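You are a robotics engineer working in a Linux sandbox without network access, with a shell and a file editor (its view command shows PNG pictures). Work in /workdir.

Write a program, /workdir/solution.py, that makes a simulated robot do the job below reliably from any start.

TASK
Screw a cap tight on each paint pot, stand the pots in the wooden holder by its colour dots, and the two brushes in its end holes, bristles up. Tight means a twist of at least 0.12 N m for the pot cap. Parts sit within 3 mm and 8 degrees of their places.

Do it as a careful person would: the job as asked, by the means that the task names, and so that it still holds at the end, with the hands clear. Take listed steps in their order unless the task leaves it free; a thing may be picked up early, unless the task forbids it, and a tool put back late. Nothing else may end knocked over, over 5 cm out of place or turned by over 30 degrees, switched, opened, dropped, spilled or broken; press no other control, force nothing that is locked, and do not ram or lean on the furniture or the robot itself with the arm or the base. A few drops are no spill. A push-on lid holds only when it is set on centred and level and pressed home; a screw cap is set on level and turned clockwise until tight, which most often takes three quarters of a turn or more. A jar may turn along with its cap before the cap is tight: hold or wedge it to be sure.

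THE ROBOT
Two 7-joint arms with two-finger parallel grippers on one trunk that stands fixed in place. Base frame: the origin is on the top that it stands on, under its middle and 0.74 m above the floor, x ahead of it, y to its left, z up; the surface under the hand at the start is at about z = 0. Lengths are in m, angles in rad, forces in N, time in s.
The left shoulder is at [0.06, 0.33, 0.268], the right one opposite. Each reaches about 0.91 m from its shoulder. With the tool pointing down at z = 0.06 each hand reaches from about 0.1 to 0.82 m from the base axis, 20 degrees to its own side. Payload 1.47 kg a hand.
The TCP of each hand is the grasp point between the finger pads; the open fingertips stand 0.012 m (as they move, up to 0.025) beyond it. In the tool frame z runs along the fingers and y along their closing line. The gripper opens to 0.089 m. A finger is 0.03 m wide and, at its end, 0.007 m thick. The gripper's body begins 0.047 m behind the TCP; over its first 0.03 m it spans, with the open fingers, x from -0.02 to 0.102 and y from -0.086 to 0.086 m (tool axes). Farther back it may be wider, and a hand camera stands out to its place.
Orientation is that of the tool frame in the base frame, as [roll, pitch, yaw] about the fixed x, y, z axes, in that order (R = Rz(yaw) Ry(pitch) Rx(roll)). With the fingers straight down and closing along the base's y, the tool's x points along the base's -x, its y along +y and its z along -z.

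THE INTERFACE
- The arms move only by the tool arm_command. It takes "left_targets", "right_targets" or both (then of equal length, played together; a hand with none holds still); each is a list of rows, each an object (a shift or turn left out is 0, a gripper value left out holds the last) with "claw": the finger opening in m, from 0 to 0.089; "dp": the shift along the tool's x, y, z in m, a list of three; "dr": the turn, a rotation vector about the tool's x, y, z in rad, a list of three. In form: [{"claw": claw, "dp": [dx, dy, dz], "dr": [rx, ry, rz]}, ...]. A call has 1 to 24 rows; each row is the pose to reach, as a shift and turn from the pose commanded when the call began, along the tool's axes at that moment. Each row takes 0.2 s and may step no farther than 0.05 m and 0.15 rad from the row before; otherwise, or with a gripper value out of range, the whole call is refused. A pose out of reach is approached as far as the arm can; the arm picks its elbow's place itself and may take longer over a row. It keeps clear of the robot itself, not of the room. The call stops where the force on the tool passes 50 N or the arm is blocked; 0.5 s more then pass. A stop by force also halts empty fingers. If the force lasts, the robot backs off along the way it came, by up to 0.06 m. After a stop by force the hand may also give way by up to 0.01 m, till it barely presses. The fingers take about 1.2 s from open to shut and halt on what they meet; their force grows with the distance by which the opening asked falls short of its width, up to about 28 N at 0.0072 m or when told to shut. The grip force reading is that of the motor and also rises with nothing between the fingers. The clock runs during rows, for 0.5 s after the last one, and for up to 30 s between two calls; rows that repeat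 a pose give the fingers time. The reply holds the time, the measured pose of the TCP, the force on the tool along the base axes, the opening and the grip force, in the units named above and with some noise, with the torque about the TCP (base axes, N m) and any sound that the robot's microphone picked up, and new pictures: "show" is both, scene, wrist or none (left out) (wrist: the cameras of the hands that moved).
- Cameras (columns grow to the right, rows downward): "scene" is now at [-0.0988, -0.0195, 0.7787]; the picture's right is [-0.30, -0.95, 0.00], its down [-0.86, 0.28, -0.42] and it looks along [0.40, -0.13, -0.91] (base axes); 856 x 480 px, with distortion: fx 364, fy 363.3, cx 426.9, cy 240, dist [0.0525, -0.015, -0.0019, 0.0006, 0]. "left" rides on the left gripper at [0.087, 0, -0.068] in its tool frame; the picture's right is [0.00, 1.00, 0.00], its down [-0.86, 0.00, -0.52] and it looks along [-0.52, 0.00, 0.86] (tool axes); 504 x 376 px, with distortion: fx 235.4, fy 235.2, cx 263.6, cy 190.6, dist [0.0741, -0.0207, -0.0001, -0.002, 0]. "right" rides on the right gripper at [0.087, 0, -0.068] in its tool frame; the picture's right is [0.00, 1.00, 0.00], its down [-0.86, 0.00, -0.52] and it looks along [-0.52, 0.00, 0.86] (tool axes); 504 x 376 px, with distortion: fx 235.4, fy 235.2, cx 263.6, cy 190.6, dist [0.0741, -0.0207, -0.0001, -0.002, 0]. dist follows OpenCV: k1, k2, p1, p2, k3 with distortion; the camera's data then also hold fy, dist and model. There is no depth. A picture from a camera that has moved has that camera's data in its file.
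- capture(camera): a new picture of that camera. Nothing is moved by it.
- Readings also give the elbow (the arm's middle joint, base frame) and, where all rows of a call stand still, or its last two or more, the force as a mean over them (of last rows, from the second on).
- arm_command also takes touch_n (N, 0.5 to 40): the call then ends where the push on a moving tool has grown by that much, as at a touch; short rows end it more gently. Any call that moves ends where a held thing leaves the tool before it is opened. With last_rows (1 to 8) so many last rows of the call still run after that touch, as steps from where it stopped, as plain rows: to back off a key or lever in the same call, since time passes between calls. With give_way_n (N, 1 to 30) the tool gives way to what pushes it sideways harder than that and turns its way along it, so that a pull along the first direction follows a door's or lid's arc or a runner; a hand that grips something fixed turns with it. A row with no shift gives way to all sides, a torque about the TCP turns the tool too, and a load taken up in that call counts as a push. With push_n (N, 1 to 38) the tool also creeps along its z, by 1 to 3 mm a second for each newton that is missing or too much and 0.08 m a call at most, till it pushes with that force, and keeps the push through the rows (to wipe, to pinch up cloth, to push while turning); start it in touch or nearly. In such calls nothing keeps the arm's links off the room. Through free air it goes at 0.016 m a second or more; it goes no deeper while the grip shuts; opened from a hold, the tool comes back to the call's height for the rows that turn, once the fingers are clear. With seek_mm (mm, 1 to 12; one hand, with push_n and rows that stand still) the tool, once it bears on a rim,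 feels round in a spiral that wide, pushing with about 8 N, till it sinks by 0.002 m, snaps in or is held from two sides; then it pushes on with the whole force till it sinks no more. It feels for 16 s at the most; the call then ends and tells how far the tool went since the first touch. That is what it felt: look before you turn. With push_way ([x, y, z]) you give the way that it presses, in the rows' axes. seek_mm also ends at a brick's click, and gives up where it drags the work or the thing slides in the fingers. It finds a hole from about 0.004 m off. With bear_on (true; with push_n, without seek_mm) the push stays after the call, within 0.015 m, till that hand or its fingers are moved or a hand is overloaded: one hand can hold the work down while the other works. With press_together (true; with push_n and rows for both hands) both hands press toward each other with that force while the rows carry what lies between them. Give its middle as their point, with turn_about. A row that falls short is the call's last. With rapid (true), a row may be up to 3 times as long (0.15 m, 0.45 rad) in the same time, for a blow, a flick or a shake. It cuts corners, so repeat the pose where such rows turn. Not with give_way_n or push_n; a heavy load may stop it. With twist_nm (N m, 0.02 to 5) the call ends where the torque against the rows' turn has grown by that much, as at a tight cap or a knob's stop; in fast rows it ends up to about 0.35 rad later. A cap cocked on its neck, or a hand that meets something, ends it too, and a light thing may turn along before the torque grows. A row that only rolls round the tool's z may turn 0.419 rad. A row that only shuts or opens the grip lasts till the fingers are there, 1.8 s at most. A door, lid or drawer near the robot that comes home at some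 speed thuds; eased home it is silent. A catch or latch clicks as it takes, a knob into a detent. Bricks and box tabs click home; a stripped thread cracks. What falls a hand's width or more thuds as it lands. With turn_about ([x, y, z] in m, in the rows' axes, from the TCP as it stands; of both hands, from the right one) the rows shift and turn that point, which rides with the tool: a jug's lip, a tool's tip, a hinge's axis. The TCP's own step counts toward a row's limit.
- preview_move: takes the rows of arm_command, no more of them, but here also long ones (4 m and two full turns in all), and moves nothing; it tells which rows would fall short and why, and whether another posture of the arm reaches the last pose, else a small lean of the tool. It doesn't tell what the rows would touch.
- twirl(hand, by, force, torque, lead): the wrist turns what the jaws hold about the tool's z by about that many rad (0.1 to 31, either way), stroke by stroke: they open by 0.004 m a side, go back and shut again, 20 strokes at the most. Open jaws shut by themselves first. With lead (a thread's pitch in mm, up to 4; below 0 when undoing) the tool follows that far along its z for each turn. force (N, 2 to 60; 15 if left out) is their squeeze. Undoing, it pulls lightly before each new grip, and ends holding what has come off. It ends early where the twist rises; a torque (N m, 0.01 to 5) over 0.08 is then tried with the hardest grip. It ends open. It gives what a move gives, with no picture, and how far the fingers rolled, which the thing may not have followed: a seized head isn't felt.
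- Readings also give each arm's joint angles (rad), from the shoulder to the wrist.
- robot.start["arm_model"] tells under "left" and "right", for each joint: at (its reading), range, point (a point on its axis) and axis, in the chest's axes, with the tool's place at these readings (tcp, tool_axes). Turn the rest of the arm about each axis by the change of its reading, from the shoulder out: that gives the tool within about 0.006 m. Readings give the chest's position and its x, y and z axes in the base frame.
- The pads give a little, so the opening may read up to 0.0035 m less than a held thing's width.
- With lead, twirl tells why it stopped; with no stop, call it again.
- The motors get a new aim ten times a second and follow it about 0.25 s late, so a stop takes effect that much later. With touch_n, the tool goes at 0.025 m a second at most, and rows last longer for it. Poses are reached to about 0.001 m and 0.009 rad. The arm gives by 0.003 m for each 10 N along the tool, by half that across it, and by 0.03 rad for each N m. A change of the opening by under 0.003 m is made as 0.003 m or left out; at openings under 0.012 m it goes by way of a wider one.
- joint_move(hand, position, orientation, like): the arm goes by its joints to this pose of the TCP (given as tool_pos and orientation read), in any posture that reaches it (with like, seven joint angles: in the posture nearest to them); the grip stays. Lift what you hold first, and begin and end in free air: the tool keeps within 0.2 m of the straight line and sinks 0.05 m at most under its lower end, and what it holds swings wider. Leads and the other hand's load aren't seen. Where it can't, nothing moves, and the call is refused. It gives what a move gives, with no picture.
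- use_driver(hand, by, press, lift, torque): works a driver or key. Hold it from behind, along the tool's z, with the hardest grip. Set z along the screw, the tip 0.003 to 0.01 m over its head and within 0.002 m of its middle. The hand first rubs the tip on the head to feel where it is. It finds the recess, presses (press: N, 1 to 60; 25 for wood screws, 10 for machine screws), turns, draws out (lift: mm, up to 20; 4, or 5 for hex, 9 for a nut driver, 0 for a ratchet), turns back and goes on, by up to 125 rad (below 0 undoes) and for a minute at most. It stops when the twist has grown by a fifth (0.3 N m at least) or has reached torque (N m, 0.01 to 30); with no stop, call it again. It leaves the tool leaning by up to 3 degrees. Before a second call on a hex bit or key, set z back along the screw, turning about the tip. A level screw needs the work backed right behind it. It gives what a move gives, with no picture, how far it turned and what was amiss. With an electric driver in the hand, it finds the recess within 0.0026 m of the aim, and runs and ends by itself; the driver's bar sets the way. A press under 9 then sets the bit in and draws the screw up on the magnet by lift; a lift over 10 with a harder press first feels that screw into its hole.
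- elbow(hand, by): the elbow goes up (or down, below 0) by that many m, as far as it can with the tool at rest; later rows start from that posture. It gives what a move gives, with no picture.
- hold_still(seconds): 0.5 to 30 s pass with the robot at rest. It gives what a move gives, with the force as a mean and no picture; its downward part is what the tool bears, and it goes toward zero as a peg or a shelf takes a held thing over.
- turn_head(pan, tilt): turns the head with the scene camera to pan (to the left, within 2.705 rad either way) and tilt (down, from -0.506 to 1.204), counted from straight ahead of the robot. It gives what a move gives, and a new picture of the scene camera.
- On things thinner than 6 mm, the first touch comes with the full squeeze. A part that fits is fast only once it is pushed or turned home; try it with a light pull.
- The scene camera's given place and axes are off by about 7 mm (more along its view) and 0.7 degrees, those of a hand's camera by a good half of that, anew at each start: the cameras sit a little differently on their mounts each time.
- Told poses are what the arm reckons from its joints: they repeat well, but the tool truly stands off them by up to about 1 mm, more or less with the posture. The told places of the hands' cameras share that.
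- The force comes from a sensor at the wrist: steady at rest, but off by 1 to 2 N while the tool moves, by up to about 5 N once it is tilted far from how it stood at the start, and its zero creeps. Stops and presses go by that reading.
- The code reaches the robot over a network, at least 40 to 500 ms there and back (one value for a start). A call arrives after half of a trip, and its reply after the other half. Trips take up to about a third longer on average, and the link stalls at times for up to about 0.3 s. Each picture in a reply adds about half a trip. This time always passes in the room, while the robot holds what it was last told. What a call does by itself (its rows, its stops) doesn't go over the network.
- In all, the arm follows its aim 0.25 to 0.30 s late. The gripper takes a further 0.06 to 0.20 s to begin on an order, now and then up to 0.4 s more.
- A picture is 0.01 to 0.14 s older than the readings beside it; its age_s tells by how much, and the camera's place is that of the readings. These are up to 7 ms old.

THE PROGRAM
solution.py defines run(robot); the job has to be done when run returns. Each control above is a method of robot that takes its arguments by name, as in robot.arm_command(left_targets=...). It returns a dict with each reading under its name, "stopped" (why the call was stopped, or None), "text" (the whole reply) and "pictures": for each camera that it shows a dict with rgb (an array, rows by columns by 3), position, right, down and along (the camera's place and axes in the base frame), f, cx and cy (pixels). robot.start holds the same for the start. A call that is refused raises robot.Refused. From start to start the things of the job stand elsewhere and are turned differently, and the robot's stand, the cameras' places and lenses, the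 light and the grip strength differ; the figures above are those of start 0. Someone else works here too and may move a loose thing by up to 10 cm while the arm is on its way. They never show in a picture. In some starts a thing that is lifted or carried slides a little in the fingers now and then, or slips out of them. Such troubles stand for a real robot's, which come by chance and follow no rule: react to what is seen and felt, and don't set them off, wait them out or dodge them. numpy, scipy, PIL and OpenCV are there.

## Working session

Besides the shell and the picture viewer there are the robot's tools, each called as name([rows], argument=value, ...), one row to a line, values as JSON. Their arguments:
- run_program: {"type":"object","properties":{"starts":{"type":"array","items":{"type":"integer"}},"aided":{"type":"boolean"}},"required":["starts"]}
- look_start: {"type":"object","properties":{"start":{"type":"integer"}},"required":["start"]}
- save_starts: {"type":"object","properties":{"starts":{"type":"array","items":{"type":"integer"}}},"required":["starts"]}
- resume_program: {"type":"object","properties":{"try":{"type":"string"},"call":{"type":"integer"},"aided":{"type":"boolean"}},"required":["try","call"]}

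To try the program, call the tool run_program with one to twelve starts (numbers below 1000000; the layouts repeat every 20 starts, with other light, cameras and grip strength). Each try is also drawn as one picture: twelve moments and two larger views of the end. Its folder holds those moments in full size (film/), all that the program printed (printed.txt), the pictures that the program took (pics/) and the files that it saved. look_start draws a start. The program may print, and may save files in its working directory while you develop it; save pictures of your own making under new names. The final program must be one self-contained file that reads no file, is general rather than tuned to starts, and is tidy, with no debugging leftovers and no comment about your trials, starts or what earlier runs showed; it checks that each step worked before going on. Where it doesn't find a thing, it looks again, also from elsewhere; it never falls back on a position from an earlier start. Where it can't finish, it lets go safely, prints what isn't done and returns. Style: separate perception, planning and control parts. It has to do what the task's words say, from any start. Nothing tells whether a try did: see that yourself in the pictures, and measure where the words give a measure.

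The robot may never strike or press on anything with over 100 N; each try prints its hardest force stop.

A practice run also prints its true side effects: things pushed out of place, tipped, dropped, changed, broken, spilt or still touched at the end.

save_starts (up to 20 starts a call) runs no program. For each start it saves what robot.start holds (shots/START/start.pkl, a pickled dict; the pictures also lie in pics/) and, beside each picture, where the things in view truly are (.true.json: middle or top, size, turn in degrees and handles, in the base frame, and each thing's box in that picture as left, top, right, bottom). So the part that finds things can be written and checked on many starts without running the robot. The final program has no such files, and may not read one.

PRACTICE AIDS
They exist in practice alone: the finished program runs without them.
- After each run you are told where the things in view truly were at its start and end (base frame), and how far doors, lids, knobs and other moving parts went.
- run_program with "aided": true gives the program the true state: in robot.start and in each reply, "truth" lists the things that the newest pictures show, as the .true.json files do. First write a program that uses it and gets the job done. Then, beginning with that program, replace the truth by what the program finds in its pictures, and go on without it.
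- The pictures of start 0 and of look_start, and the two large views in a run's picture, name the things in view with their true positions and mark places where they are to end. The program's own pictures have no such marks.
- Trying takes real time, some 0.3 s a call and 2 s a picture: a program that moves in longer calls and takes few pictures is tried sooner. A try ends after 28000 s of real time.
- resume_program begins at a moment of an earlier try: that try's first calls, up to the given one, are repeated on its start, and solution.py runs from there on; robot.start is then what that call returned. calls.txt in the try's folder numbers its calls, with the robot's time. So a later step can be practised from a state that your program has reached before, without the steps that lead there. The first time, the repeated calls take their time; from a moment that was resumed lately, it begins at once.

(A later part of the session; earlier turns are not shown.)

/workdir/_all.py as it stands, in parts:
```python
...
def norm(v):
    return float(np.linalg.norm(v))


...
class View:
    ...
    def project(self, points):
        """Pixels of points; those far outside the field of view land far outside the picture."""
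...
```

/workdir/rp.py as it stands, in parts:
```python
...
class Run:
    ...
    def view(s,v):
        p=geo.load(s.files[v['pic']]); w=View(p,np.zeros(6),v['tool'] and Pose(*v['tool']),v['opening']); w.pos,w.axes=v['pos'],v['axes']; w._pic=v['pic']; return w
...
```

```bash
cd /workdir && cat src/j_job.py src/h_arm.py src/f_chain.py
```

```text
class Job:
    """Works through the task's steps in their order, and starts from a fresh survey after any setback."""

    TRIES = 6                # for one step
    PATIENCE = 24            # setbacks in all

    def __init__(self, robot):
        self.worker = Worker(robot)
        self.world = self.worker.world
        self.tight = set()       # paints whose cap was felt to be tight
        self.tries = Counter()

    def run(self):
        troubled = False
        for _ in range(self.PATIENCE):
            step = "look at the kit"
            try:
                if troubled:
                    self.worker.recover()
                troubled = False
                self.worker.survey()
                self.tight &= {pot.name for pot in self.world.things if pot.stage}
                if self.next_step() is None:
                    break
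                while (todo := self.next_step()) is not None:
                    step, action = todo
                    self.tries[step] += 1
                    print(step)
                    action()
            except Exception as setback:        # whatever went wrong, the hands must end empty and clear
                print(f"setback while trying to {step}: {setback}")
                troubled = True
        self.finish()

    def steps(self):
        """What is left to do, in order, as (name, action); the action is None while a thing for it is missing."""
        world = self.world
        pots = {paint: next(iter(world.named(paint)), None) for paint in world.holder.paints}
        for cap in world.named("cap"):
            if cap not in world.handy_caps():
                yield "lay a fallen or cocked cap flat", partial(self.lay_flat, cap)
        for paint, pot in pots.items():
            if not pot or pot.stage == Stage.OPEN:
                yield f"cap the {paint} pot", pot and world.handy_caps() and partial(self.cap, pot)
            if paint not in self.tight:
                yield f"tighten the {paint} pot", pot and pot.stage and partial(self.tighten, pot)
        for (paint, pot), socket in zip(pots.items(), SOCKETS):
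            seat = Seat.in_holder(world.holder, socket)
            if not (pot and seat.holds(pot)):
                ready = pot and paint in self.tight
                yield f"stand the {paint} pot in the holder", ready and partial(self.stand, pot, seat)
        seats = [Seat.in_holder(world.holder, hole) for hole in END_HOLES]
        loose = [brush for brush in world.named("brush") if not any(seat.holds(brush) for seat in seats)]
        for end, seat in zip(("first", "second"), seats):
            if not any(seat.holds(brush) for brush in world.named("brush")):
                brush = min(loose, key=lambda brush: norm(brush.pose.pos - seat.pose_for(BRUSH).pos), default=None)
                yield f"stand a brush in the {end} end hole", brush and partial(self.stand, brush, seat)

    def next_step(self):
        return next(((name, action) for name, action in self.steps() if action and self.tries[name] < self.TRIES), None)

    def make_ready(self, pot):
        """Moves a pot that does not stand where a hand can turn its cap."""
        for _ in range(4):
            if pot.pose.tilt > 0.15 or (pot.stage != Stage.CAPPED and not can(self.worker.planner.screwing, pot)):
                self.worker.set_aside(pot)

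    def lay_flat(self, cap):
        self.worker.set_aside(cap)
        self.worker.survey()

    def cap(self, pot):
        self.make_ready(pot)
        caps = self.world.handy_caps()
        pots = [other for other in self.world.things if other.stage == Stage.OPEN]
        distances = np.array([[norm(cap.pose.pos - other.pose.pos) for cap in caps] for other in pots])
        pairs = dict(zip(*linear_sum_assignment(distances ** 2)))
        cap = caps[pairs.get(pots.index(pot), distances[pots.index(pot)].argmin())]
        self.worker.move_thing(cap, Seat.on_pot(pot))
        self.world.things.remove(cap)
        pot.restage(Stage.CAPPED)

    def tighten(self, pot):
        self.make_ready(pot)
        self.worker.screw_tight(pot)
        self.tight.add(pot.name)

    def stand(self, thing, seat):
        self.worker.move_thing(thing, seat)

    def finish(self):
        try:
            self.worker.recover()
        except Setback as setback:
            print(f"the hands could not be parked: {setback}")
        left = [name for name, _ in self.steps()] if self.world.holder else ["the whole job"]
        print("not done: " + "; ".join(left) if left else "all done")


def run(robot):
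    Job(robot).run()


# ======================================================================================
# Control
# ======================================================================================


@dataclass
class Load:
    """A thing in a hand: its pose in the tool's frame, and the place that it was taken from."""
    thing: Thing
    grip: Pose
    origin: Seat
    measured: bool = False   # whether a picture has shown the grip yet


def rows_along(poses, step, angle=0.13):
    """Evenly spaced poses along a path, without its first."""
    rows = [max(norm(b.pos - a.pos) / step, turn_between(a, b) / angle) + 1e-9 for a, b in zip(poses, poses[1:])]
    marks = np.r_[0.0, np.cumsum(rows)]
    places = np.interp(np.linspace(0, marks[-1], math.ceil(marks[-1]) + 1)[1:], marks, range(len(poses)))
    legs = np.minimum(places.astype(int), len(poses) - 2)
    return [between(poses[leg], poses[leg + 1], place - leg) for leg, place in zip(legs, places)]


class Rig:
    """The robot's controls and its latest readings."""

    def __init__(self, robot):
        self.robot, self.reading = robot, robot.start
        self.arms = {side: Arm(self, side) for side in OUTWARD}
        self.scene_mount = np.zeros(6)

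    def call(self, control, **arguments):
        try:
            reply = getattr(self.robot, control)(**arguments)
        except self.robot.Refused as refusal:
            raise Setback(f"{control} was refused: {refusal}") from refusal
        if "left_tool_pos" in reply:
            self.reading = reply
        return reply

    def look(self):
        return View(self.call("capture", camera="scene")["pictures"]["scene"], self.scene_mount)


class Arm:
    """One arm with its hand and camera. `aim` is the pose last commanded."""

    def __init__(self, rig, side):
        self.rig, self.side = rig, side
        self.aim = self.tool
        self.load, self.shut = None, False
        self.mount = np.zeros(6)
        self._tool_from_camera = self._camera(rig.reading["pictures"][side]).inverse() @ self.tool

    def _read(self, name):
        return np.array(self.rig.reading[f"{self.side}_{name}"], float)

    @staticmethod
    def _camera(picture):
        axes = Rotation.from_matrix(np.array([picture[k] for k in ("right", "down", "along")]).T).as_matrix()
        return Pose(np.array(picture["position"], float), axes)

    @property
    def tool(self):
        return Pose(self._read("tool_pos"), Rotation.from_euler("xyz", self._read("orientation")).as_matrix())

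    @property
    def joints(self):
        return self._read("joint angles")

    @property
    def opening(self):
        return float(self._read("grip_width"))

    def twist_about(self, point):
        """The torque on the tool about the vertical through a point."""
        return float((self._read("moment") + np.cross(self.tool.pos - point, self._read("wrist_force")))[2])

    def look(self):
        picture = self.rig.call("capture", camera=self.side)["pictures"][self.side]
        return View(picture, self.mount, self._camera(picture) @ self._tool_from_camera, self.opening)

    def command(self, rows, **options):
        return self.rig.call("arm_command", **{f"{self.side}_targets": rows}, **options)

    def follow(self, poses, **options):
        """Plays poses, one a row. Returns False if a touch or a twist, asked for in the options, ended it."""
        while poses:
            batch = [poses[0], *itertools.takewhile(lambda pose: turn_between(self.aim, pose) < 2.9, poses[1:24])]
            steps = [self.aim.inverse() @ pose for pose in batch]
            rows = [{"dp": step.pos.tolist(), "dr": turn_of(step.axes).tolist()} for step in steps]
            reply = self.command(rows, **options)
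            self.aim, poses = batch[-1], poses[len(batch):]
            if not self._arrived(reply, bool(options)):
                return False
        return True

    def _arrived(self, reply, may_stop):
        stopped = reply["stopped"]
        short = "out of reach" in reply["text"] or norm(self.tool.pos - self.aim.pos) > 0.012
        if stopped or short:
            self.aim = self.tool
        if self.load and not self.holds(self.load.thing.shape):
            raise Setback(f"the {self.load.thing} slipped out of the fingers")
        if "left the tool" in (stopped or ""):
            raise Setback(f"what the {self.side} hand held has slipped")
        if (stopped and not may_stop) or (short and not stopped):
            raise Setback(f"the {self.side} arm did not get there: {stopped or 'out of reach'}")
        return not stopped

    def move(self, *poses, step=0.035, **options):
        """Goes along straight lines."""
        return self.follow(rows_along([self.aim, *poses], step), **options)

    def corrected(self, goal):
        """The aim that brings the tool to a goal if it stays as far off its aim as it is now."""
        return goal @ (self.tool.inverse() @ self.aim)

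    def jump(self, goal, joints):
        """Goes by the joints, into this posture."""
        reply = self.rig.call("joint_move", hand=self.side, position=goal.pos.tolist(), like=joints.tolist(),
                              orientation=Rotation.from_matrix(goal.axes).as_euler("xyz").tolist())
        self.aim = goal
        self._arrived(reply, False)

    def feel_down(self):
        """Presses lightly downward and feels round for a hole."""
        self.command([{}, {}], push_n=6.0, seek_mm=4.0, push_way=(-self.tool.axes[2]).tolist())
        self.aim = self.tool

    def hang(self):
        """How far the fingertips, or what they hold, reach under the TCP."""
        points = hand_spheres(self.opening)[:-len(HAND_BODY)]
        if self.load:
            points = np.r_[points, load_spheres(self.load.thing.shape, self.load.grip)]
        return float(-np.min(points[:, :3] @ self.tool.axes[2]))

    def open(self, opening):
        self.load, self.shut = None, False
        if abs(self.opening - opening) > 0.002:
            self.command([{"claw": float(min(opening, WIDE_OPEN))}])

    def holds(self, shape):
        return -0.0035 < self.opening - shape.width < 0.002

    def clasp(self, shape):
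        self.shut = True
        self.command([{"claw": 0.0}])
        if self.opening > shape.width + 0.002:
            self.command([{}, {}])
        if not self.holds(shape):
            raise Setback(f"the {self.side} fingers shut to {self.opening:.4f} m, not on what was meant")


# ======================================================================================
# Planning
# ======================================================================================

OUTWARD = {"left": 1, "right": -1}
OTHER = {"left": "right", "right": "left"}
# The part of each joint's range that plans use, and the zone at its ends that they shun.
JOINT_LOW = np.array([-2.8, -1.3, -2.8, 0.9, -2.8, -0.6, -2.95])
JOINT_HIGH = np.array([2.8, 1.5, 2.8, 3.06, 2.8, 2.8, 2.95])
JOINT_SHUN = np.array([0.5, 0.4, 0.5, 0.4, 0.5, 0.8, 0.7])
WRIST_ROLL = 2.7            # how far the last joint may go in a stroke of screwing
VISE_OPENING = 0.06         # of the fingers round a pot that is held in the air
ARMS_APART = 0.02           # the robot itself keeps its arms about this much farther apart than the spheres below
SAFE_HEIGHT = 0.075         # whatever is this high clears any pot
JUMP_HEIGHT = 0.17          # moves by the joints begin and end at least this high
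HEAD_POST = [Solid(level_pose(0, 0, 0.04), (0.057, 0.057, 0.045), cylinder=True),
             Solid(level_pose(-0.03, 0, 0.098), (0.11, 0.032, 0.018)),
             Solid(level_pose(0, 0, 0.45), (0.045, 0.045, 0.35), cylinder=True)]
WALL_BESIDE_MAT = 0.33      # on the right there is a wall, on the left a neighbour's low things
HAND_BODY = np.array([(0.0, y, -0.072, 0.03) for y in (-0.058, -0.03, 0.0, 0.03, 0.058)]
                     + [(0.05, 0.0, -0.08, 0.033), (0.085, 0.0, -0.078, 0.033)]
                     + [(x, y, -0.083, 0.006) for x, y, _ in 0.05 * spokes(12)]
                     + [(0.0, 0.0, z, 0.055) for z in (-0.11, -0.15, -0.2, -0.25)])
FOREARM = np.array([(share, 0.06) for share in (0.0, 0.25, 0.5, 0.75, 1.0)])      # share of its length, radius
UPPER_ARM = np.array([(0.0, 0.035, 0.075), (0.2, 0.06, 0.05), (0.4, 0.06, 0.05)]         # share, offset inward, radius
                     + [(share, 0.0, 0.055) for share in (0.45, 0.7, 0.95)])
FINGERS_BULK = np.array([(0.0, y, z, 0.025) for y in (-0.035, 0.035) for z in (-0.03, 0.0)])


def hand_spheres(opening):
    """The hand as spheres (x, y, z, radius) in the tool's frame; the fingers are points."""
    fingers = [(x, side * (opening / 2 + out), fingertip(opening) - behind, 0.0)
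               for side in (1, -1) for behind in (0.0, 0.012, 0.024, 0.04, 0.06)
               for out in (0.0, finger_thickness(behind)) for x in np.linspace(-1, 1, 5) * FINGER_HALF_WIDTH]
    return np.r_[fingers, HAND_BODY]


def load_spheres(shape, grip):
    heights = np.linspace(-0.5, 0.5, 2 + int(shape.length / 0.02)) * shape.length
    points = (heights[:, None, None] * UP + shape.radius * spokes(10)).reshape(-1, 3)
    return np.c_[grip.place(points), np.zeros(len(points))]


class Chain:
    """The kinematics of one arm; all methods work on many postures at once."""

    def __init__(self, start, side):
        model = start["arm_model"][side]
        chest = Pose(np.array(start["chest position"]), np.array(start["chest axes"]).T)
        self.zero = np.array(model["at"])
        self.pivots = chest.place(np.array(model["point"]))
        self.spindles = unit(np.array(model["axis"]) @ chest.axes.T)
        self.tool = chest @ Pose(np.array(model["tcp"]), np.array(model["tool_axes"]).T)
        self.shoulder = self.pivots[0]
        self.inward = -OUTWARD[side]
        self.column = [Solid(level_pose(*at_height(self.shoulder + ahead * X, half[2])), half, cylinder=True)
                       for ahead, half in ((0.007, (0.075, 0.075, 0.05)), (0.0, (0.06, 0.06, 0.165)))]

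    def forward(self, joints):
        """The tool's positions and axes, and a point on and the direction of each joint's axis."""
        shift, spin = np.zeros((len(joints), 3)), np.tile(np.eye(3), (len(joints), 1, 1))
        pivots, spindles = [], []
        for pivot, spindle, angles in zip(self.pivots, self.spindles, (joints - self.zero).T):
            pivots.append(spin @ pivot + shift)
            spindles.append(spin @ spindle)
            spin = spin @ Rotation.from_rotvec(np.outer(angles, spindle)).as_matrix()
            shift = pivots[-1] - spin @ pivot
        return spin @ self.tool.pos + shift, spin @ self.tool.axes, np.stack(pivots, 1), np.stack(spindles, 1)

    def poses(self, joints):
        return [Pose(*pose) for pose in zip(*self.forward(np.array(joints))[:2])]

    def solve(self, tools, seeds, free_elbow=False):
        """The joint angles near the seeds for these tool poses, and which of them were reached."""
        pos, axes = stacked(tools)
        joints = np.array(seeds, float)
        for _ in range(30):
            at, facing, pivots, spindles = self.forward(joints)
            miss = np.c_[pos - at, 0.15 * np.cross(facing, axes, axis=1).sum(2)]
            reached = (np.linalg.norm(miss, axis=1) < 1e-4) & (np.sum(facing * axes, (1, 2)) > 2)
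            if reached.all():
                break
            rates = np.concatenate([np.cross(spindles, at[:, None] - pivots), 0.3 * spindles], 2)
            rates[:, 2] *= free_elbow
            damped = rates.transpose(0, 2, 1) @ rates + 1e-4 * np.eye(6)
            step = (rates @ np.linalg.solve(damped, miss[..., None]))[..., 0]
            joints += step / np.maximum(np.abs(step).max(1, keepdims=True) / 0.4, 1)
        return joints, reached

    def posture(self, tools):
        """For each tool pose the easiest posture with the elbow up, and its strain (infinite if there is none)."""
        pos, axes = stacked(tools)
        wrist = pos - 0.25 * axes[:, :, 2] - self.shoulder
        trials = []
        for forearm_roll in (0.0, 1.7, -1.7) if np.min(-axes[:, 2, 2]) < 0.8 else (0.0,):
            seeds = np.tile([0.0, 0.0, 0.0, 2.3, forearm_roll, 1.0, 0.0], (len(tools), 1))
            seeds[:, 0] = self.spindles[0, 2] * np.arctan2(wrist[:, 1], wrist[:, 0])
            _, facing, _, spindles = self.forward(seeds)
            sine = np.einsum("nij,ni->n", np.cross(facing[:, :, :2], axes[:, :, :2], axis=1), spindles[:, 6])
            seeds[:, 6] = np.arctan2(sine, np.sum(facing[:, :, :2] * axes[:, :, :2], (1, 2)))
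            joints, reached = self.solve(tools, seeds)
            joints = wrap(joints)
            trials.append((joints, np.where(reached, self.strain(joints), np.inf)))
        joints, strain = (np.array(part) for part in zip(*trials))
        best = strain.argmin(0), range(len(tools))
        return joints[best], strain[best]

    @staticmethod
    def strain(joints):
        margin = np.minimum(joints - JOINT_LOW, JOINT_HIGH - joints)
        stretch = np.maximum(joints[..., 1], 0.0)
        strain = np.sum(ramp(margin, JOINT_SHUN, 0.0) ** 2, -1) + 0.05 * np.abs(joints[..., 4]) + 0.8 * stretch ** 2
        return np.where(margin.min(-1) > 0, strain, np.inf)

    def spheres(self, joints, on_tool):
        """Centres and radii of spheres that cover the hand, the forearm and, last, the upper arm."""
        pos, axes, pivots, spindles = self.forward(joints)
        shoulder, elbow, wrist = pivots[:, 1], pivots[:, 3], pivots[:, 5]
        links = ([wrist + share * (elbow - wrist) for share, _ in FOREARM]
                 + [shoulder + share * (pivots[:, 2] - shoulder) + offset * self.inward * spindles[:, 1]
                    for share, offset, _ in UPPER_ARM])
        centres = np.concatenate([pos[:, None] + on_tool[:, :3] @ axes.transpose(0, 2, 1), np.stack(links, 1)], 1)
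        return centres, np.r_[on_tool[:, 3], FOREARM[:, -1], UPPER_ARM[:, -1]]
```

```bash
cd /workdir && cat t_s1.py rp.py p_drop.py p_stop.py dbg.py; ls runs | tail -20
```

```text
"""t_s1.py run k paint : trace of the search for one paint in survey k"""
from rp import *
np.set_printoptions(precision=1,suppress=True)
R=Run(sys.argv[1]); S=[r for r in R.rec if r['what']=='take_stock']; print([r['n'] for r in S]); r=[x for x in S if x['n']==int(sys.argv[2])][0]
w=R.world(r['world']); V=[R.view(v) for v in r['views']]; paint=sys.argv[3]
J=World._judge
def j(self,views,shape,guess):
    m,p=J(self,views,shape,guess)
    if any(shape is s for k,s in POTS.items() if k[0]==paint) and (m>0.3 or len(sys.argv)>4): print([int(k[1]) for k,s in POTS.items() if s is shape],'guess',guess.pos*1e3,'t%.0f'%np.degrees(guess.tilt),'agr %.2f'%shape.agreement(views,[guess])[0],'->',p.pos*1e3,'t%.0f'%np.degrees(p.tilt),'%.2f'%m)
    return m,p
World._judge=j
t=time.process_time(); w.take_stock(V); print('%.1f s'%(time.process_time()-t))
for t in w.things:
    if t.name==paint or t.pose.tilt>0.1 and t.name!='brush': print(t,t.stage,t.pose.pos*1e3,'t%.0f'%np.degrees(t.pose.tilt))
print([(x['name'],x['centre'],x['tilt']) for x in r['truth'] if x.get('tilt',0)>5 and 'pot' in x['name']])
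"""replay helpers for runs with rec.pkl"""
from per import *
class Run:
    def __init__(s,name):
        s.dir='/workdir/runs/'+name; d=pickle.load(open(s.dir+'/rec.pkl','rb')); s.rec,s.calls=d['rec'],d['calls']
        s.files=sorted((f[:-4] for f in glob.glob(s.dir+'/pics/*.png') if not os.path.basename(f).startswith('000_')),key=lambda f:int(os.path.basename(f).split('_')[0]))
    def view(s,v):
        p=geo.load(s.files[v['pic']]); w=View(p,np.zeros(6),v['tool'] and Pose(*v['tool']),v['opening']); w.pos,w.axes=v['pos'],v['axes']; w._pic=v['pic']; return w
    def world(s,d):
        w=World(); w.mat=Mat.__new__(Mat); w.mat.__dict__.update(pose=Pose(*d['mat'][0]),leaflet_foot=d['mat'][1])
        w.holder=Holder(Pose(*d['holder'][0]),d['holder'][1])
        w.things=[Thing(n,Pose(*p),None if st is None else Stage(st)) for n,p,st in d['things']]; w.rests=[Solid(Pose(*p),h) for p,h in d['rests']]; return w
    def at(s,pic,what): return [r for r in s.rec if r['what']==what and r.get('view',{}).get('pic')==pic][0]
def shape_of(k): return CAP if k=='cap' else BRUSH if k=='brush' else POTS[k[0],Stage(k[1])]
_fol=Arm.follow
_D={'rng':None,'left':{'cap':2,'brush':2,'pot':2}}
def _follow(self,poses,**o):
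    if _D['rng'] is None: _D['rng']=np.random.default_rng(int(self.rig.robot.start['pictures']['scene']['rgb'].sum())%100000)
    rng=_D['rng']
    if self.load and not o and len(poses)>1 and not self.rig.arms[OTHER[self.side]].shut:
        kind='pot' if self.load.thing.name in PAINTS else self.load.thing.name
        if _D['left'][kind] and rng.random()<{'cap':0.07,'pot':0.045,'brush':0.25}[kind]:
            _D['left'][kind]-=1; k=int(rng.integers(1,len(poses))); _fol(self,poses[:k])
            print('DROP %s at %s'%(self.load.thing,(self.tool@self.load.grip).pos*1e3))
            self.command([{'claw':self.opening+0.008}]); self.command([{'claw':0.0}])
            return _fol(self,poses[k:])
    return _fol(self,poses,**o)
Arm.follow=_follow
Job.PATIENCE=14
Job.PATIENCE=7
# ---- dev patch
import time as _t, traceback as _tb, pickle as _pk
np.set_printoptions(precision=1,suppress=True,linewidth=200)
_S={'rig':None,'truth':None,'n':0,'depth':0,'pic':-1,'rec':[],'calls':[]}
def _now(): return _S['rig'].reading['time'] if _S['rig'] else 0
_F=[]
def _log(*a):
    if not _F: _F.append(open('log.txt','w'))
    _print('%6.1f #%d'%(_now(),_S['n']),'  '*_S['depth'],*a,flush=True,file=_F[0])
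import builtins as _b
_print=_b.print
def print(*a):
    _log('>>>',*a)
    if not str(a[0]).startswith(('cap the','tighten the','stand ')): _print('%.0f'%_now(),str(a[0])[:900 if 'Trace' in str(a[0]) else 170],flush=True)
_call=Rig.call
def _c(self,control,**k):
    _S['rig']=self; r=_call(self,control,**k); _S['n']+=1
    if control in('capture','turn_head'): _S['pic']+=1
    if r.get('truth'): _S['truth']=r['truth']
    _S['calls'].append((control,_S['pic'],{x:y for x,y in r.items() if x not in('pictures','text') and (x!='truth' or control=='capture')}))
    if r.get('stopped') and 'changed by as' not in r['stopped']: _log('stop',control,r['stopped'][:150])
    if 'out of reach' in r['text']: _log('TEXT',r['text'][:400].replace('\n',' | '))
    for l in r['text'].split('\n'):
        if any(w in l for w in('sound','heard','thud','crack','click')): _log('SOUND',l[:150])
    return r
Rig.call=_c
def _err(th,pose=None):
    pose=pose or th.pose
    if not _S['truth']: return ''
    key={'cap':'cap','brush':'brush'}.get(th.name,'paint pot'); c=pose.pos
    if th.name in PAINTS: c=pose.pos+(0.02195-th.shape.length/2)*pose.z
    T=[x for x in _S['truth'] if key in x['name']]
    if not T: return 'no truth'
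    x=min(T,key=lambda x:norm(np.array(x['centre'])-c)); s='err %s tilt %s'%((c-np.array(x['centre']))*1e3,x.get('tilt'))
    C=[y for y in _S['truth'] if 'cap' in y['name'] and norm(np.subtract(y['centre'],x['centre']))<0.03]
    return s+(' capz %.0f'%(1e3*norm(np.subtract(C[0]['centre'],x['centre']))) if th.stage and C else '')
def _th(t): return '%s%s %s t%.0f %s'%(t,'' if t.stage is None else int(t.stage),t.pose.pos*1e3,np.degrees(t.pose.tilt),_err(t))
def _rd(r): return f"{r.side[0]} {r.tool.pos*1e3} az{math.degrees(azimuth_of(r.tool.axes[:,0])):.0f} tilt{180-math.degrees(r.tool.tilt):.0f} c{r.cost:.2f} o{r.opening*1e3:.0f} q{r.joints}"
def _wrap(cls,name,before=None,after=None):
    f=getattr(cls,name)
    def g(self,*a,**k):
        if before: _log(name,before(self,*a,**k))
        _S['depth']+=bool(before)
        try: r=f(self,*a,**k)
        finally: _S['depth']-=bool(before)
        if after: _log(name+':',after(self,r,*a,**k))
        return r
    setattr(cls,name,g)
def _P(p): return (p.pos,p.axes)
def _V(v): return dict(pic=v._pic,pos=v.pos,axes=v.axes,tool=v.tool and _P(v.tool),opening=v.opening)
def _T(t): return (t.name,_P(t.pose),t.stage and int(t.stage)) if t.stage!=0 else (t.name,_P(t.pose),0)
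def _W(w): return dict(mat=(_P(w.mat.pose),w.mat.leaflet_foot),holder=(_P(w.holder.pose),w.holder.paints),things=[_T(t) for t in w.things],rests=[(_P(s.pose),s.half) for s in w.rests])
_vi=View.__init__
def _vinit(self,*a,**k): _vi(self,*a,**k); self._pic=_S['pic']
View.__init__=_vinit
def _record(cls,name,f):
    o=getattr(cls,name)
    def g(self,*a): _S['rec'].append(dict(what=name,n=_S['n'],truth=_S['truth'],**f(self,*a))); return o(self,*a)
    setattr(cls,name,g)
_record(World,'track',lambda w,v,it,sc=():dict(view=_V(v),world=_W(w),item=w.things.index(it) if isinstance(it,Thing) else None,screens=[(_P(s.pose),s.half) for s in sc]))
_record(World,'track_holder',lambda w,v,spot,sc:dict(view=_V(v),world=_W(w),spot=spot,screens=[(_P(s.pose),s.half) for s in sc]))
_record(World,'take_stock',lambda w,vs:dict(views=[_V(v) for v in vs],world=_W(w)))
_giv=grip_in_view
def grip_in_view(view,shape,grip,measured):
    _S['rec'].append(dict(what='grip',n=_S['n'],truth=_S['truth'],view=_V(view),grip=_P(grip),measured=measured,shape='cap' if shape is CAP else 'brush' if shape is BRUSH else [(k[0],int(k[1])) for k,s in POTS.items() if s is shape][0]))
    g=_giv(view,shape,grip,measured)
    if norm(g.pos-grip.pos)>0.002 or angle_between(g.z,grip.z)>0.07: _log('SLID',(g.pos-grip.pos)*1e3,'%.0f deg'%np.degrees(angle_between(g.z,grip.z)))
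    if g is grip and not measured: _log('UNSEEN')
    return g
def _stock(w,r,*a): return 'holder %s %.1f\n'%(w.holder.pose.pos*1e3,np.degrees(azimuth_of(w.holder.pose.axes[:,0])))+'\n'.join('         '+_th(t) for t in w.things)
_wrap(World,'take_stock',None,_stock)
_wrap(World,'track',None,lambda w,r,v,it,*a:'p%d '%v._pic+(_th(it) if isinstance(it,Thing) else 'holder %s %.2f'%(it.pose.pos*1e3,np.degrees(azimuth_of(it.pose.axes[:,0])))))
_wrap(World,'track_holder',None,lambda w,r,v,*a:'p%d %s %.2f'%(v._pic,w.holder.pose.pos*1e3,np.degrees(azimuth_of(w.holder.pose.axes[:,0]))))
_wrap(Worker,'_calibrate',None,lambda w,r,*a:'mounts %s %s %s mat %s %.3f'%(w.arms['left'].mount*1e3,w.arms['right'].mount*1e3,w.rig.scene_mount*1e3,w.world.mat.pose.pos*1e3,w.world.mat.leaflet_foot))
_wrap(Worker,'travel',lambda w,r,g=None:_rd(r))
_wrap(Worker,'check_load',None,lambda w,r,arm:'p%d grip %s z %s %s'%(r._pic,arm.load.grip.pos*1e3,np.degrees(arm.load.grip.z),_th(arm.load.thing)))
_wrap(Arm,'clasp',None,lambda a,r,s:'%s %.4f tool %s'%(a.side,a.opening,a.tool.pos*1e3))
_wrap(Worker,'lower',None,lambda w,r,arm,seat,n:'%s off %s'%(r,(np.array(_S['calls'][-1 if r else -2][2][arm.side+'_tool_pos'])-w.seated_tool(arm,seat).pos)*1e3))
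_wrap(Worker,'feel_in',None,lambda w,r,arm,seat:'%s off %s'%(r,(arm.tool.pos-w.seated_tool(arm,seat).pos)*1e3))
_tw=Arm.twist_about
_TW=[]
def _twa(self,p): r=_tw(self,p); _TW.append(r); return r
Arm.twist_about=_twa
def _tws(*a):
    x=np.reshape(_TW,(-1,2))*[1,-1]; x=(x-x[0])*100; _TW.clear(); return ' '.join('%.0f/%.0f'%tuple(p) for p in x[1:])
_wrap(Worker,'tighten',None,_tws)
for _n in ('survey','run_down','recover','set_aside','unload','withdraw'):
    _wrap(Worker,_n,lambda *a,**k:'')
_run=run
def run(robot):
    t=_t.process_time()
    try: _run(robot)
    except Exception: print(_tb.format_exc())
    _log('cpu %.1f'%(_t.process_time()-t))
    _pk.dump(dict(rec=_S['rec'],calls=_S['calls']),open('rec.pkl','wb'))
031_start312
031_start315
032_start301
032_start302
032_start303
032_start304
032_start305
032_start306
032_start313
032_start314
032_start316
032_start317
032_start318
032_start319
033_start402
033_start404
033_start405
033_start409
033_start413
033_start416
```

```bash
cd /workdir && time python3 t_s1.py 033_start413 509 pink a 2>&1 | cut -c1-200 | head -50
```

```text
[27, 120, 178, 356, 460, 469, 478, 509, 518, 527, 712, 721, 730, 798, 807, 816, 855, 864, 873, 911, 920, 929, 968, 977, 986, 1024, 1033, 1042, 1081, 1090, 1099, 1149, 1158, 1167]
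[0] guess [364.1  79.6  37. ] t0 agr 0.04 -> [364.1  79.6  37. ] t0 0.00
[1] guess [364.1  79.6  40.1] t0 agr 0.34 -> [364.1  79.6  40.1] t0 0.00
[4] guess [364.1  79.6  38.2] t0 agr 0.37 -> [364.1  79.6  38.2] t0 0.00
[0] guess [364.   37.6  37. ] t0 agr 0.49 -> [363.3  34.9  35.8] t24 0.32
[1] guess [364.   37.6  40.1] t0 agr 0.17 -> [364.   37.6  40.1] t0 0.00
[4] guess [364.   37.6  38.2] t0 agr 0.17 -> [364.   37.6  38.2] t0 0.00
[0] guess [363.9  -4.4  37. ] t0 agr 0.07 -> [363.9  -4.4  37. ] t0 0.00
[1] guess [363.9  -4.4  40.1] t0 agr 0.34 -> [363.9  -4.4  40.1] t0 0.00
[4] guess [363.9  -4.4  38.2] t0 agr 0.35 -> [363.9  -4.4  38.2] t0 0.00
[0] guess [363.7 -46.4  37. ] t0 agr 0.06 -> [363.7 -46.4  37. ] t0 0.00
[1] guess [363.7 -46.4  40.1] t0 agr 0.37 -> [363.7 -46.4  40.1] t0 0.00
[4] guess [363.7 -46.4  38.2] t0 agr 0.39 -> [363.7 -46.4  38.2] t0 0.00
[0] guess [363.6 -88.4  37. ] t0 agr 0.06 -> [363.6 -88.4  37. ] t0 0.00
[1] guess [363.6 -88.4  40.1] t0 agr 0.38 -> [363.6 -88.4  40.1] t0 0.00
[4] guess [363.6 -88.4  38.2] t0 agr 0.39 -> [363.6 -88.4  38.2] t0 0.00
[0] guess [ 363.5 -130.4   37. ] t0 agr 0.07 -> [ 363.5 -130.4   37. ] t0 0.00
[1] guess [ 363.5 -130.4   40.1] t0 agr 0.36 -> [ 363.5 -130.4   40.1] t0 0.00
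[4] guess [ 363.5 -130.4   38.2] t0 agr 0.37 -> [ 363.5 -130.4   38.2] t0 0.00
16.3 s
[('paint pot', [0.363, 0.039, 0.049], 89), ('pot cap', [0.363, 0.057, 0.05], 89)]
real	0m17.348s
user	0m17.265s
sys	0m0.126s
```

```bash
cd /workdir && cat > t_s2.py <<'E'
"""t_s2.py run n x y z : crops round a point in all views of a survey"""
from rp import *
from PIL import Image
R=Run(sys.argv[1]); r=[x for x in R.rec if x['what']=='take_stock' and x['n']==int(sys.argv[2])][0]
p=np.array(list(map(float,sys.argv[3:6])))/1e3; T=[]
for v in r['views']:
    w=R.view(v); u=w.project(p); s=int(0.06*w.focal[0]/norm(w.pos-p))
    im=Image.fromarray(w.rgb.clip(0,255).astype(np.uint8)).crop((int(u[0]-s),int(u[1]-s),int(u[0]+s),int(u[1]+s))).resize((300,300),Image.BICUBIC); T.append(np.array(im))
while len(T)%5: T.append(T[0]*0)
Image.fromarray(np.vstack([np.hstack(T[i:i+5]) for i in range(0,len(T),5)])).save('m.png')
E
python3 t_s2.py 033_start413 509 363 39 49
```

```text
(no output)
```

View /workdir/m.png

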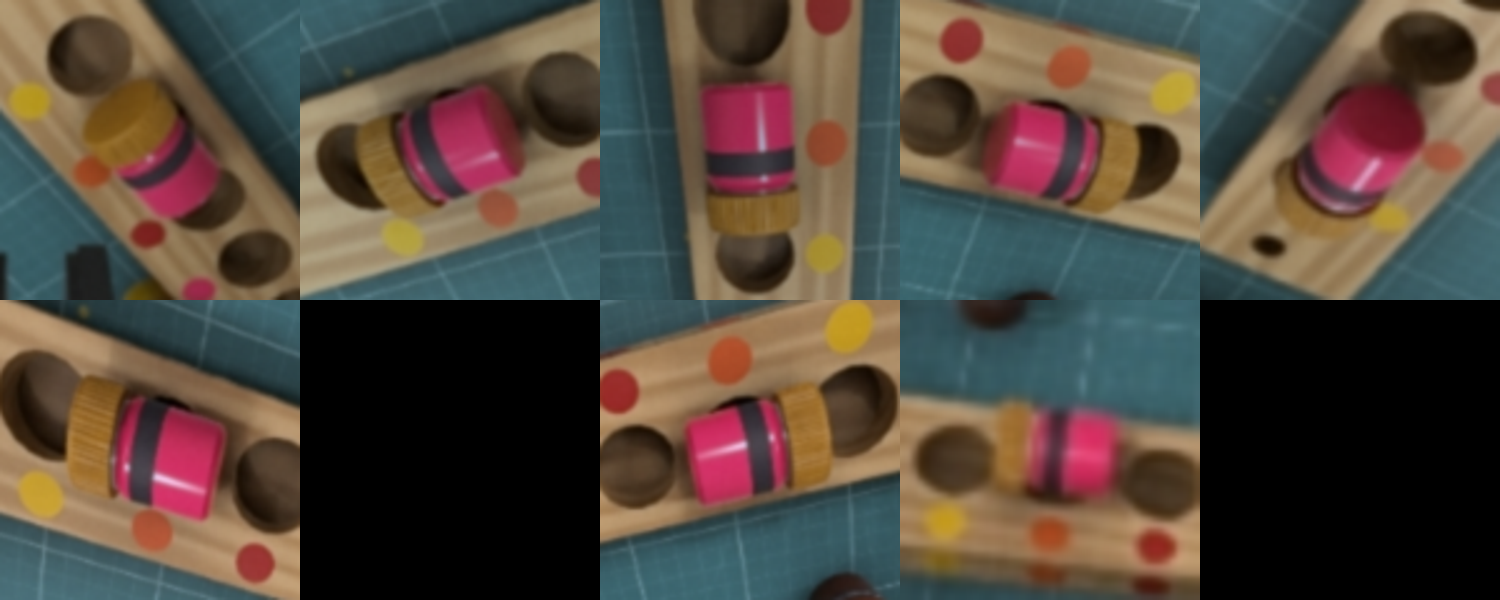

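```bash
cd /workdir && cat ed.py && cat src/d_holder.py | sed -n 1,75p
```

```text
def sub(f,a,b,n=1):
    f='/workdir/src/'+f.removesuffix('.py')+'.py' if not f.startswith('/') else f
    s=open(f).read(); assert a in s,(f,a[:80]); open(f,'w').write(s.replace(a,b,n))


def level_grid(x_range, y_range, z, cell):
    return np.stack(np.broadcast_arrays(np.arange(*x_range, cell)[:, None], np.arange(*y_range, cell), z), -1)


def seen_colour(views, colour, points):
    """How much each point looks like a colour, as a mean over the pictures that show it."""
    shown = np.array([view.shows(points) for view in views])
    return np.sum(shown * [view.like(colour, points) for view in views], 0) / np.maximum(shown.sum(0), 1)


def find_rectangle(image, grid, size, yaws, border):
    """The pose of the rectangle that has the most of an image just inside its edge and the least just outside."""
    cell = grid[1, 0, 0] - grid[0, 0, 0]
    reach = cell * math.ceil((norm(size) / 2 + border) / cell)
    offsets = level_grid((-reach, reach + cell / 2), (-reach, reach + cell / 2), 0.0, cell)
    found = []
    for yaw in yaws:
        outside = np.max(np.abs(offsets @ turn(yaw * UP))[..., :2] - size / 2, -1)
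        kernel = np.select([outside > border, outside > 0, outside > -border], [0.0, -1.0, 1.0], 0.2)
        score = cv2.filter2D(image.astype(np.float32), -1, kernel, borderType=cv2.BORDER_CONSTANT)
        found.append((score.max(), level_pose(*grid.reshape(-1, 3)[score.argmax()], yaw)))
    return max(found, key=lambda item: item[0])[1]


class Fixture:
    """Something that lies level at a known height."""
    pose: Pose

    def outline(self, eye):
        raise NotImplementedError

    def moved(self, values):
        return self.pose.turned(values[2] * UP).shifted(at_height(values, 0.0))

    def refit(self, views, shift):
        """Corrects the pose, which may be off by `shift`; returns the support in the pictures."""
        return self._fit(views, self.outline, (shift, shift, 6 * shift))

    def centre_on(self, view, spot):
        """Shifts the pose so that it is most exact round a spot, given in its own frame."""
        def nearby(eye):
            outline = self.outline(eye)
            return outline.only(np.hypot(*(outline.points - spot).T[:2]) < 0.04)

        self._fit([view], nearby, (0.002, 0.002, 1e-6))

    def _fit(self, views, outline, spread):
        fit = fit_outline(outline, lambda values: [(view, self.moved(values)) for view in views], np.zeros(3), spread)
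        self.pose = self.moved(fit.values)
        return fit.support


@dataclass(eq=False)
class Mat(Fixture):
    """The cutting mat; its frame lies in the middle of its top. The leaflet stands on its far part."""
    pose: Pose
    leaflet_foot: float = 0.0

    @classmethod
    def find(cls, views):
        grid = level_grid((0.0, 1.0), (-0.7, 0.7), MAT_TOP, 0.005)
        mat = cls(find_rectangle(seen_colour(views, "mat", grid), grid, MAT_SIZE, np.radians(range(-30, 31, 2)), 0.02))
        if mat.refit(views, 0.006) < 0.3:
            return None
        strips = level_grid((-MAT_SIZE[0] / 2, MAT_SIZE[0] / 2), (-0.17, 0.17), 0.0, 0.002)
        bare = seen_colour(views, "mat", mat.pose.place(strips)).mean(1) > 0.35
        mat.leaflet_foot = float(np.max(strips[bare, 0, 0], initial=0.0))
        return mat

    def outline(self, eye):
        parts, half = [], at_height(MAT_SIZE / 2, 0.0)
        for out, across in ((-X, Y), (Y, X), (-Y, X)):
            middle = out * half - MAT_TOP * UP * (eye @ out > np.abs(out) @ half)
```

```bash
cd /workdir && cat t_all.py; cat t_plan.py; cat t_flip2.py
```

```text
"""replays all surveys of the given runs; prints what differs from the truth"""
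from rp import *
from multiprocessing import Pool
def one(job):
    name,k=job; R=Run(name); r=[r for r in R.rec if r['what']=='take_stock'][k]
    w=R.world(r['world']); V=[R.view(v) for v in r['views']]; t0=time.process_time(); w.take_stock(V); dt=time.process_time()-t0
    out=[]
    caps=[q[2]['truth'] for q in R.calls[max(0,r['n']-40):r['n']] if q[2].get('truth')][-len(V):]
    full=[T for T in caps if sum('paint pot' in x['name'] for x in T)==6]
    for t in w.things:
        key={'cap':'cap','brush':'brush'}.get(t.name,'paint pot'); c=t.pose.pos+((0.02195-t.shape.length/2)*t.pose.z if t.stage is not None else 0)
        T=[x for q in caps for x in q if key in x['name']]
        if t.name in PAINTS and full: T=[[x for x in full[-1] if key in x['name']][list(PAINTS).index(t.name)]]
        x=min(T,key=lambda x:norm(c-x['centre']))
        if norm(c-x['centre'])>0.0035 or abs(np.degrees(t.pose.tilt)-x['tilt'])>6: out.append('%s %s %s t%.0f err %s %s'%(t,t.stage,t.pose.pos*1e3,np.degrees(t.pose.tilt),(c-x['centre'])*1e3,x['tilt']))
    return name,k,len(V),dt,w.missing(),out
if __name__=='__main__':
    jobs=[(n,k) for n in sys.argv[1:] for k in range(sum(r['what']=='take_stock' for r in Run(n).rec))]
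    with Pool(2) as p: res=p.map(one,jobs,1)
    for n,k,nv,dt,miss,out in res:
        if miss or out: print(n,k,nv,'MISSING' if miss else '',out)
    print(len(res),'surveys, mean %.1f s'%np.mean([r[3] for r in res]))
from per import *
class FA:
    def __init__(s,q,tool): s.joints=q; s.tool=tool; s.opening=0.05; s.load=None
    hang=Arm.hang
def setup(n):
    st=pickle.load(open(f'shots/{n}/start.pkl','rb')); T=TRUTH[n]
    b=[x for x in T if 'brush' in x['name']]; H=np.mean([x['centre'] for x in b],0)-[0.001,0,0]
    w=World(); w.mat=Mat(level_pose(H[0]+0.105,H[1],MAT_TOP),0.064); w.holder=Holder(level_pose(H[0],H[1],HOLDER_TOP),list(PAINTS))
    pots=sorted([x for x in T if x['name']=='paint pot'],key=lambda x:-x['centre'][1])
    for p,x in zip(['orange','brown','pink','yellow','blue','red'],pots): w.things.append(Thing(p,level_pose(*x['centre']),Stage.OPEN))
    for x in T:
        if 'cap' in x['name']:
            t=math.radians(x['tilt']); c=np.array(x['centre'])
            if t>0:
                e=H[0]-0.16; d=(0.009/math.sin(t)); c=np.array([e,c[1],0.009])+(0.017-d)*np.array([math.cos(t),0,math.sin(t)])+0.0065*np.array([-math.sin(t),0,math.cos(t)])
            else: c[2]=0.0065+0.009*(c[2]>0.01)
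            w.things.append(Thing('cap',Pose.along(c,np.array([-math.sin(t),0,math.cos(t)]))))
        if 'brush' in x['name']:
            w.things.append(Thing('brush',Pose.along(np.array([*x['centre'][:2],0.0246]),X)))
            w.rests+=[Solid(level_pose(x['centre'][0]-0.071+a,x['centre'][1],0.013),(0.004,0.014,0.013)) for a in (0.012,0.095)]
    arms={s:FA(np.zeros(7),None) for s in OUTWARD}; P=Planner(st,w,arms)
    for s in arms: arms[s].joints=P.parks[s].joints; arms[s].tool=P.parks[s].tool
    return w,P,arms
def desc(r):
    return f"{r.side[0]} az{math.degrees(azimuth_of(r.tool.axes[:,0])):.0f} tilt{180-math.degrees(r.tool.tilt):.0f} c{r.cost:.2f} o{r.opening*1e3:.0f}"
def goto(P,arms,r,rise,low):
    a=arms[r.side]; g=drawn_back(r.tool,r.tool.pos[2]+rise) if not a.load else r.tool.shifted(rise*UP)
    try: q,bj=P.route(r,g); h='J'*bj+'h%.2f'%P.chains[r.side].poses(q)[-1].pos[2]+'V'*(len(q)-2)
    except Setback:
        h='NOPATH'; from t_dbg import who; ch=P.chains[r.side]; on=np.r_[hand_spheres(a.opening),load_spheres(a.load.thing.shape,a.load.grip)] if a.load else hand_spheres(a.opening)
        s,e=ch.solve([drawn_back(a.tool,0.14),drawn_back(g,0.14)],[a.joints,r.joints])[0]
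        for q in np.linspace(s,e,7): print('NO      ',q,ch.forward(q[None])[0][0]*1e3,who(P,r.side,q,on,arms[OTHER[r.side]].joints))
    a.joints=P.chains[r.side].solve([g],[r.joints])[0][0]; a.tool=g; return h
def home(P,arms):
    for s in arms: arms[s].joints=P.parks[s].joints; arms[s].tool=P.parks[s].tool; arms[s].load=None
def xfer(w,P,arms,th,seat,relay=True):
    home(P,arms); t=time.time(); pre=f"  {th} {th.pose.pos[:2]*1e3} t{math.degrees(th.pose.tilt):.0f}"
    try: r=P.transfer(th,seat)
    except Setback:
        print(pre,'NO DIRECT'); fs=P.relay(th)
        if not relay or th.name=='brush': return
        xfer(w,P,arms,th,fs,False); return xfer(w,P,arms,th,seat,False)
    h1=goto(P,arms,r,0.06,0.17); arms[r.side].tool=drawn_back(r.tool,r.tool.pos[2]+0.04) if th.name=='cap' else r.tool.shifted(0.04*UP); grip=r.tool.inverse()@th.pose; w.things.remove(th); a=arms[r.side]; a.load=Load(th,grip,r); a.opening=th.shape.width
    pl,_=P.delivery(r.side,seat); h2=goto(P,arms,pl,seat.depth+0.022,0.17*(th.name=='brush'))
    th.pose=seat.pose_for(th.shape); w.things.append(th)
    print(pre,desc(r),h1,'g',grip.pos*1e3,'->',desc(pl),h2,pl.joints if th.name=='brush' else '','%.1fs'%(time.time()-t))
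if __name__=='__main__':
  np.set_printoptions(precision=1)
  for n in map(int,sys.argv[1:]):
    w,P,arms=setup(n); print('layout',n)
    for paint in PAINTS:
        pot=w.named(paint)[0]; caps=w.named('cap'); pots=[o for o in w.things if o.stage==Stage.OPEN]
        D=np.array([[norm(c.pose.pos-o.pose.pos) for c in caps] for o in pots]); cap=caps[dict(zip(*linear_sum_assignment(D**2)))[pots.index(pot)]]
        xfer(w,P,arms,cap,Seat.on_pot(pot)); w.things.remove(cap); pot.restage(Stage.CAPPED); home(P,arms)
        r=P.screwing(pot); h=goto(P,arms,r,0.04,0.17); pot.restage(Stage.SCREWED); grip=r.tool.inverse()@pot.pose
        w.things.remove(pot); arms[r.side].load=Load(pot,grip,r); v=P.vise(r.side,pot,grip); h2=goto(P,arms,v,0,0); foot=v.tool.place(grip.pos)-pot.shape.length/2*UP
        sr=P.steadying(OTHER[r.side],foot,0.11); h3=goto(P,arms,sr,0,0.17); w.things.append(pot)
        print('     screw',desc(r),'sweep %.1f'%r.sweep,h,'vise',desc(v),'%.1f'%v.sweep,h2,desc(sr),sr.joints,h3)
    for paint,s in zip(PAINTS,SOCKETS): xfer(w,P,arms,w.named(paint)[0],Seat.in_holder(w.holder,s))
    for b,hh in zip(sorted(w.named('brush'),key=lambda b:-b.pose.pos[1]),END_HOLES): xfer(w,P,arms,b,Seat.in_holder(w.holder,hh))
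from t_plan import *
from multiprocessing import Pool
import io,contextlib
def job(a):
    n,kind,pos,tilt,az=a; o=io.StringIO()
    with contextlib.redirect_stdout(o):
        w,P,arms=setup(n); H=w.holder.pose.pos
        for c in w.named('cap')[:5]: w.things.remove(c)
        th=Thing('cap') if kind=='cap' else Thing('red',stage=Stage.SCREWED)
        axis=turn(math.radians(az)*UP)@turn(math.radians(tilt)*Y)@UP
        th.pose=Pose.along(np.array([H[0]+pos[0],H[1]+pos[1],MAT_TOP+th.shape.reach_down(axis)]),axis); w.things.append(th)
        print(a)
        for k in range(3):
            if th.pose.tilt<0.7: break
            home(P,arms); t0=time.process_time()
            try: seat=P.relay(th)
            except Setback: print('   NO RELAY %.0f s'%(time.process_time()-t0)); break
            print('   relay %.0f s'%(time.process_time()-t0),np.array(seat.axis),end='')
            try: xfer(w,P,arms,th,seat,False)
            except Setback as e: print('   SETBACK',e); break
    return o.getvalue()
if __name__=='__main__':
    J=[(15,'cap',(-0.09,0.0),180,0),(15,'cap',(0.06,0.16),180,0),(0,'cap',(-0.09,-0.12),180,0),(0,'pot',(-0.09,0.1),180,0)]+[(15,'cap',(-0.09,0.05),90,az) for az in (0,90,180,270)]+[(0,'pot',(-0.09,0.05),90,az) for az in (0,90,180,270)]
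    with Pool(2) as p: print(''.join(p.map(job,J,1)))
```

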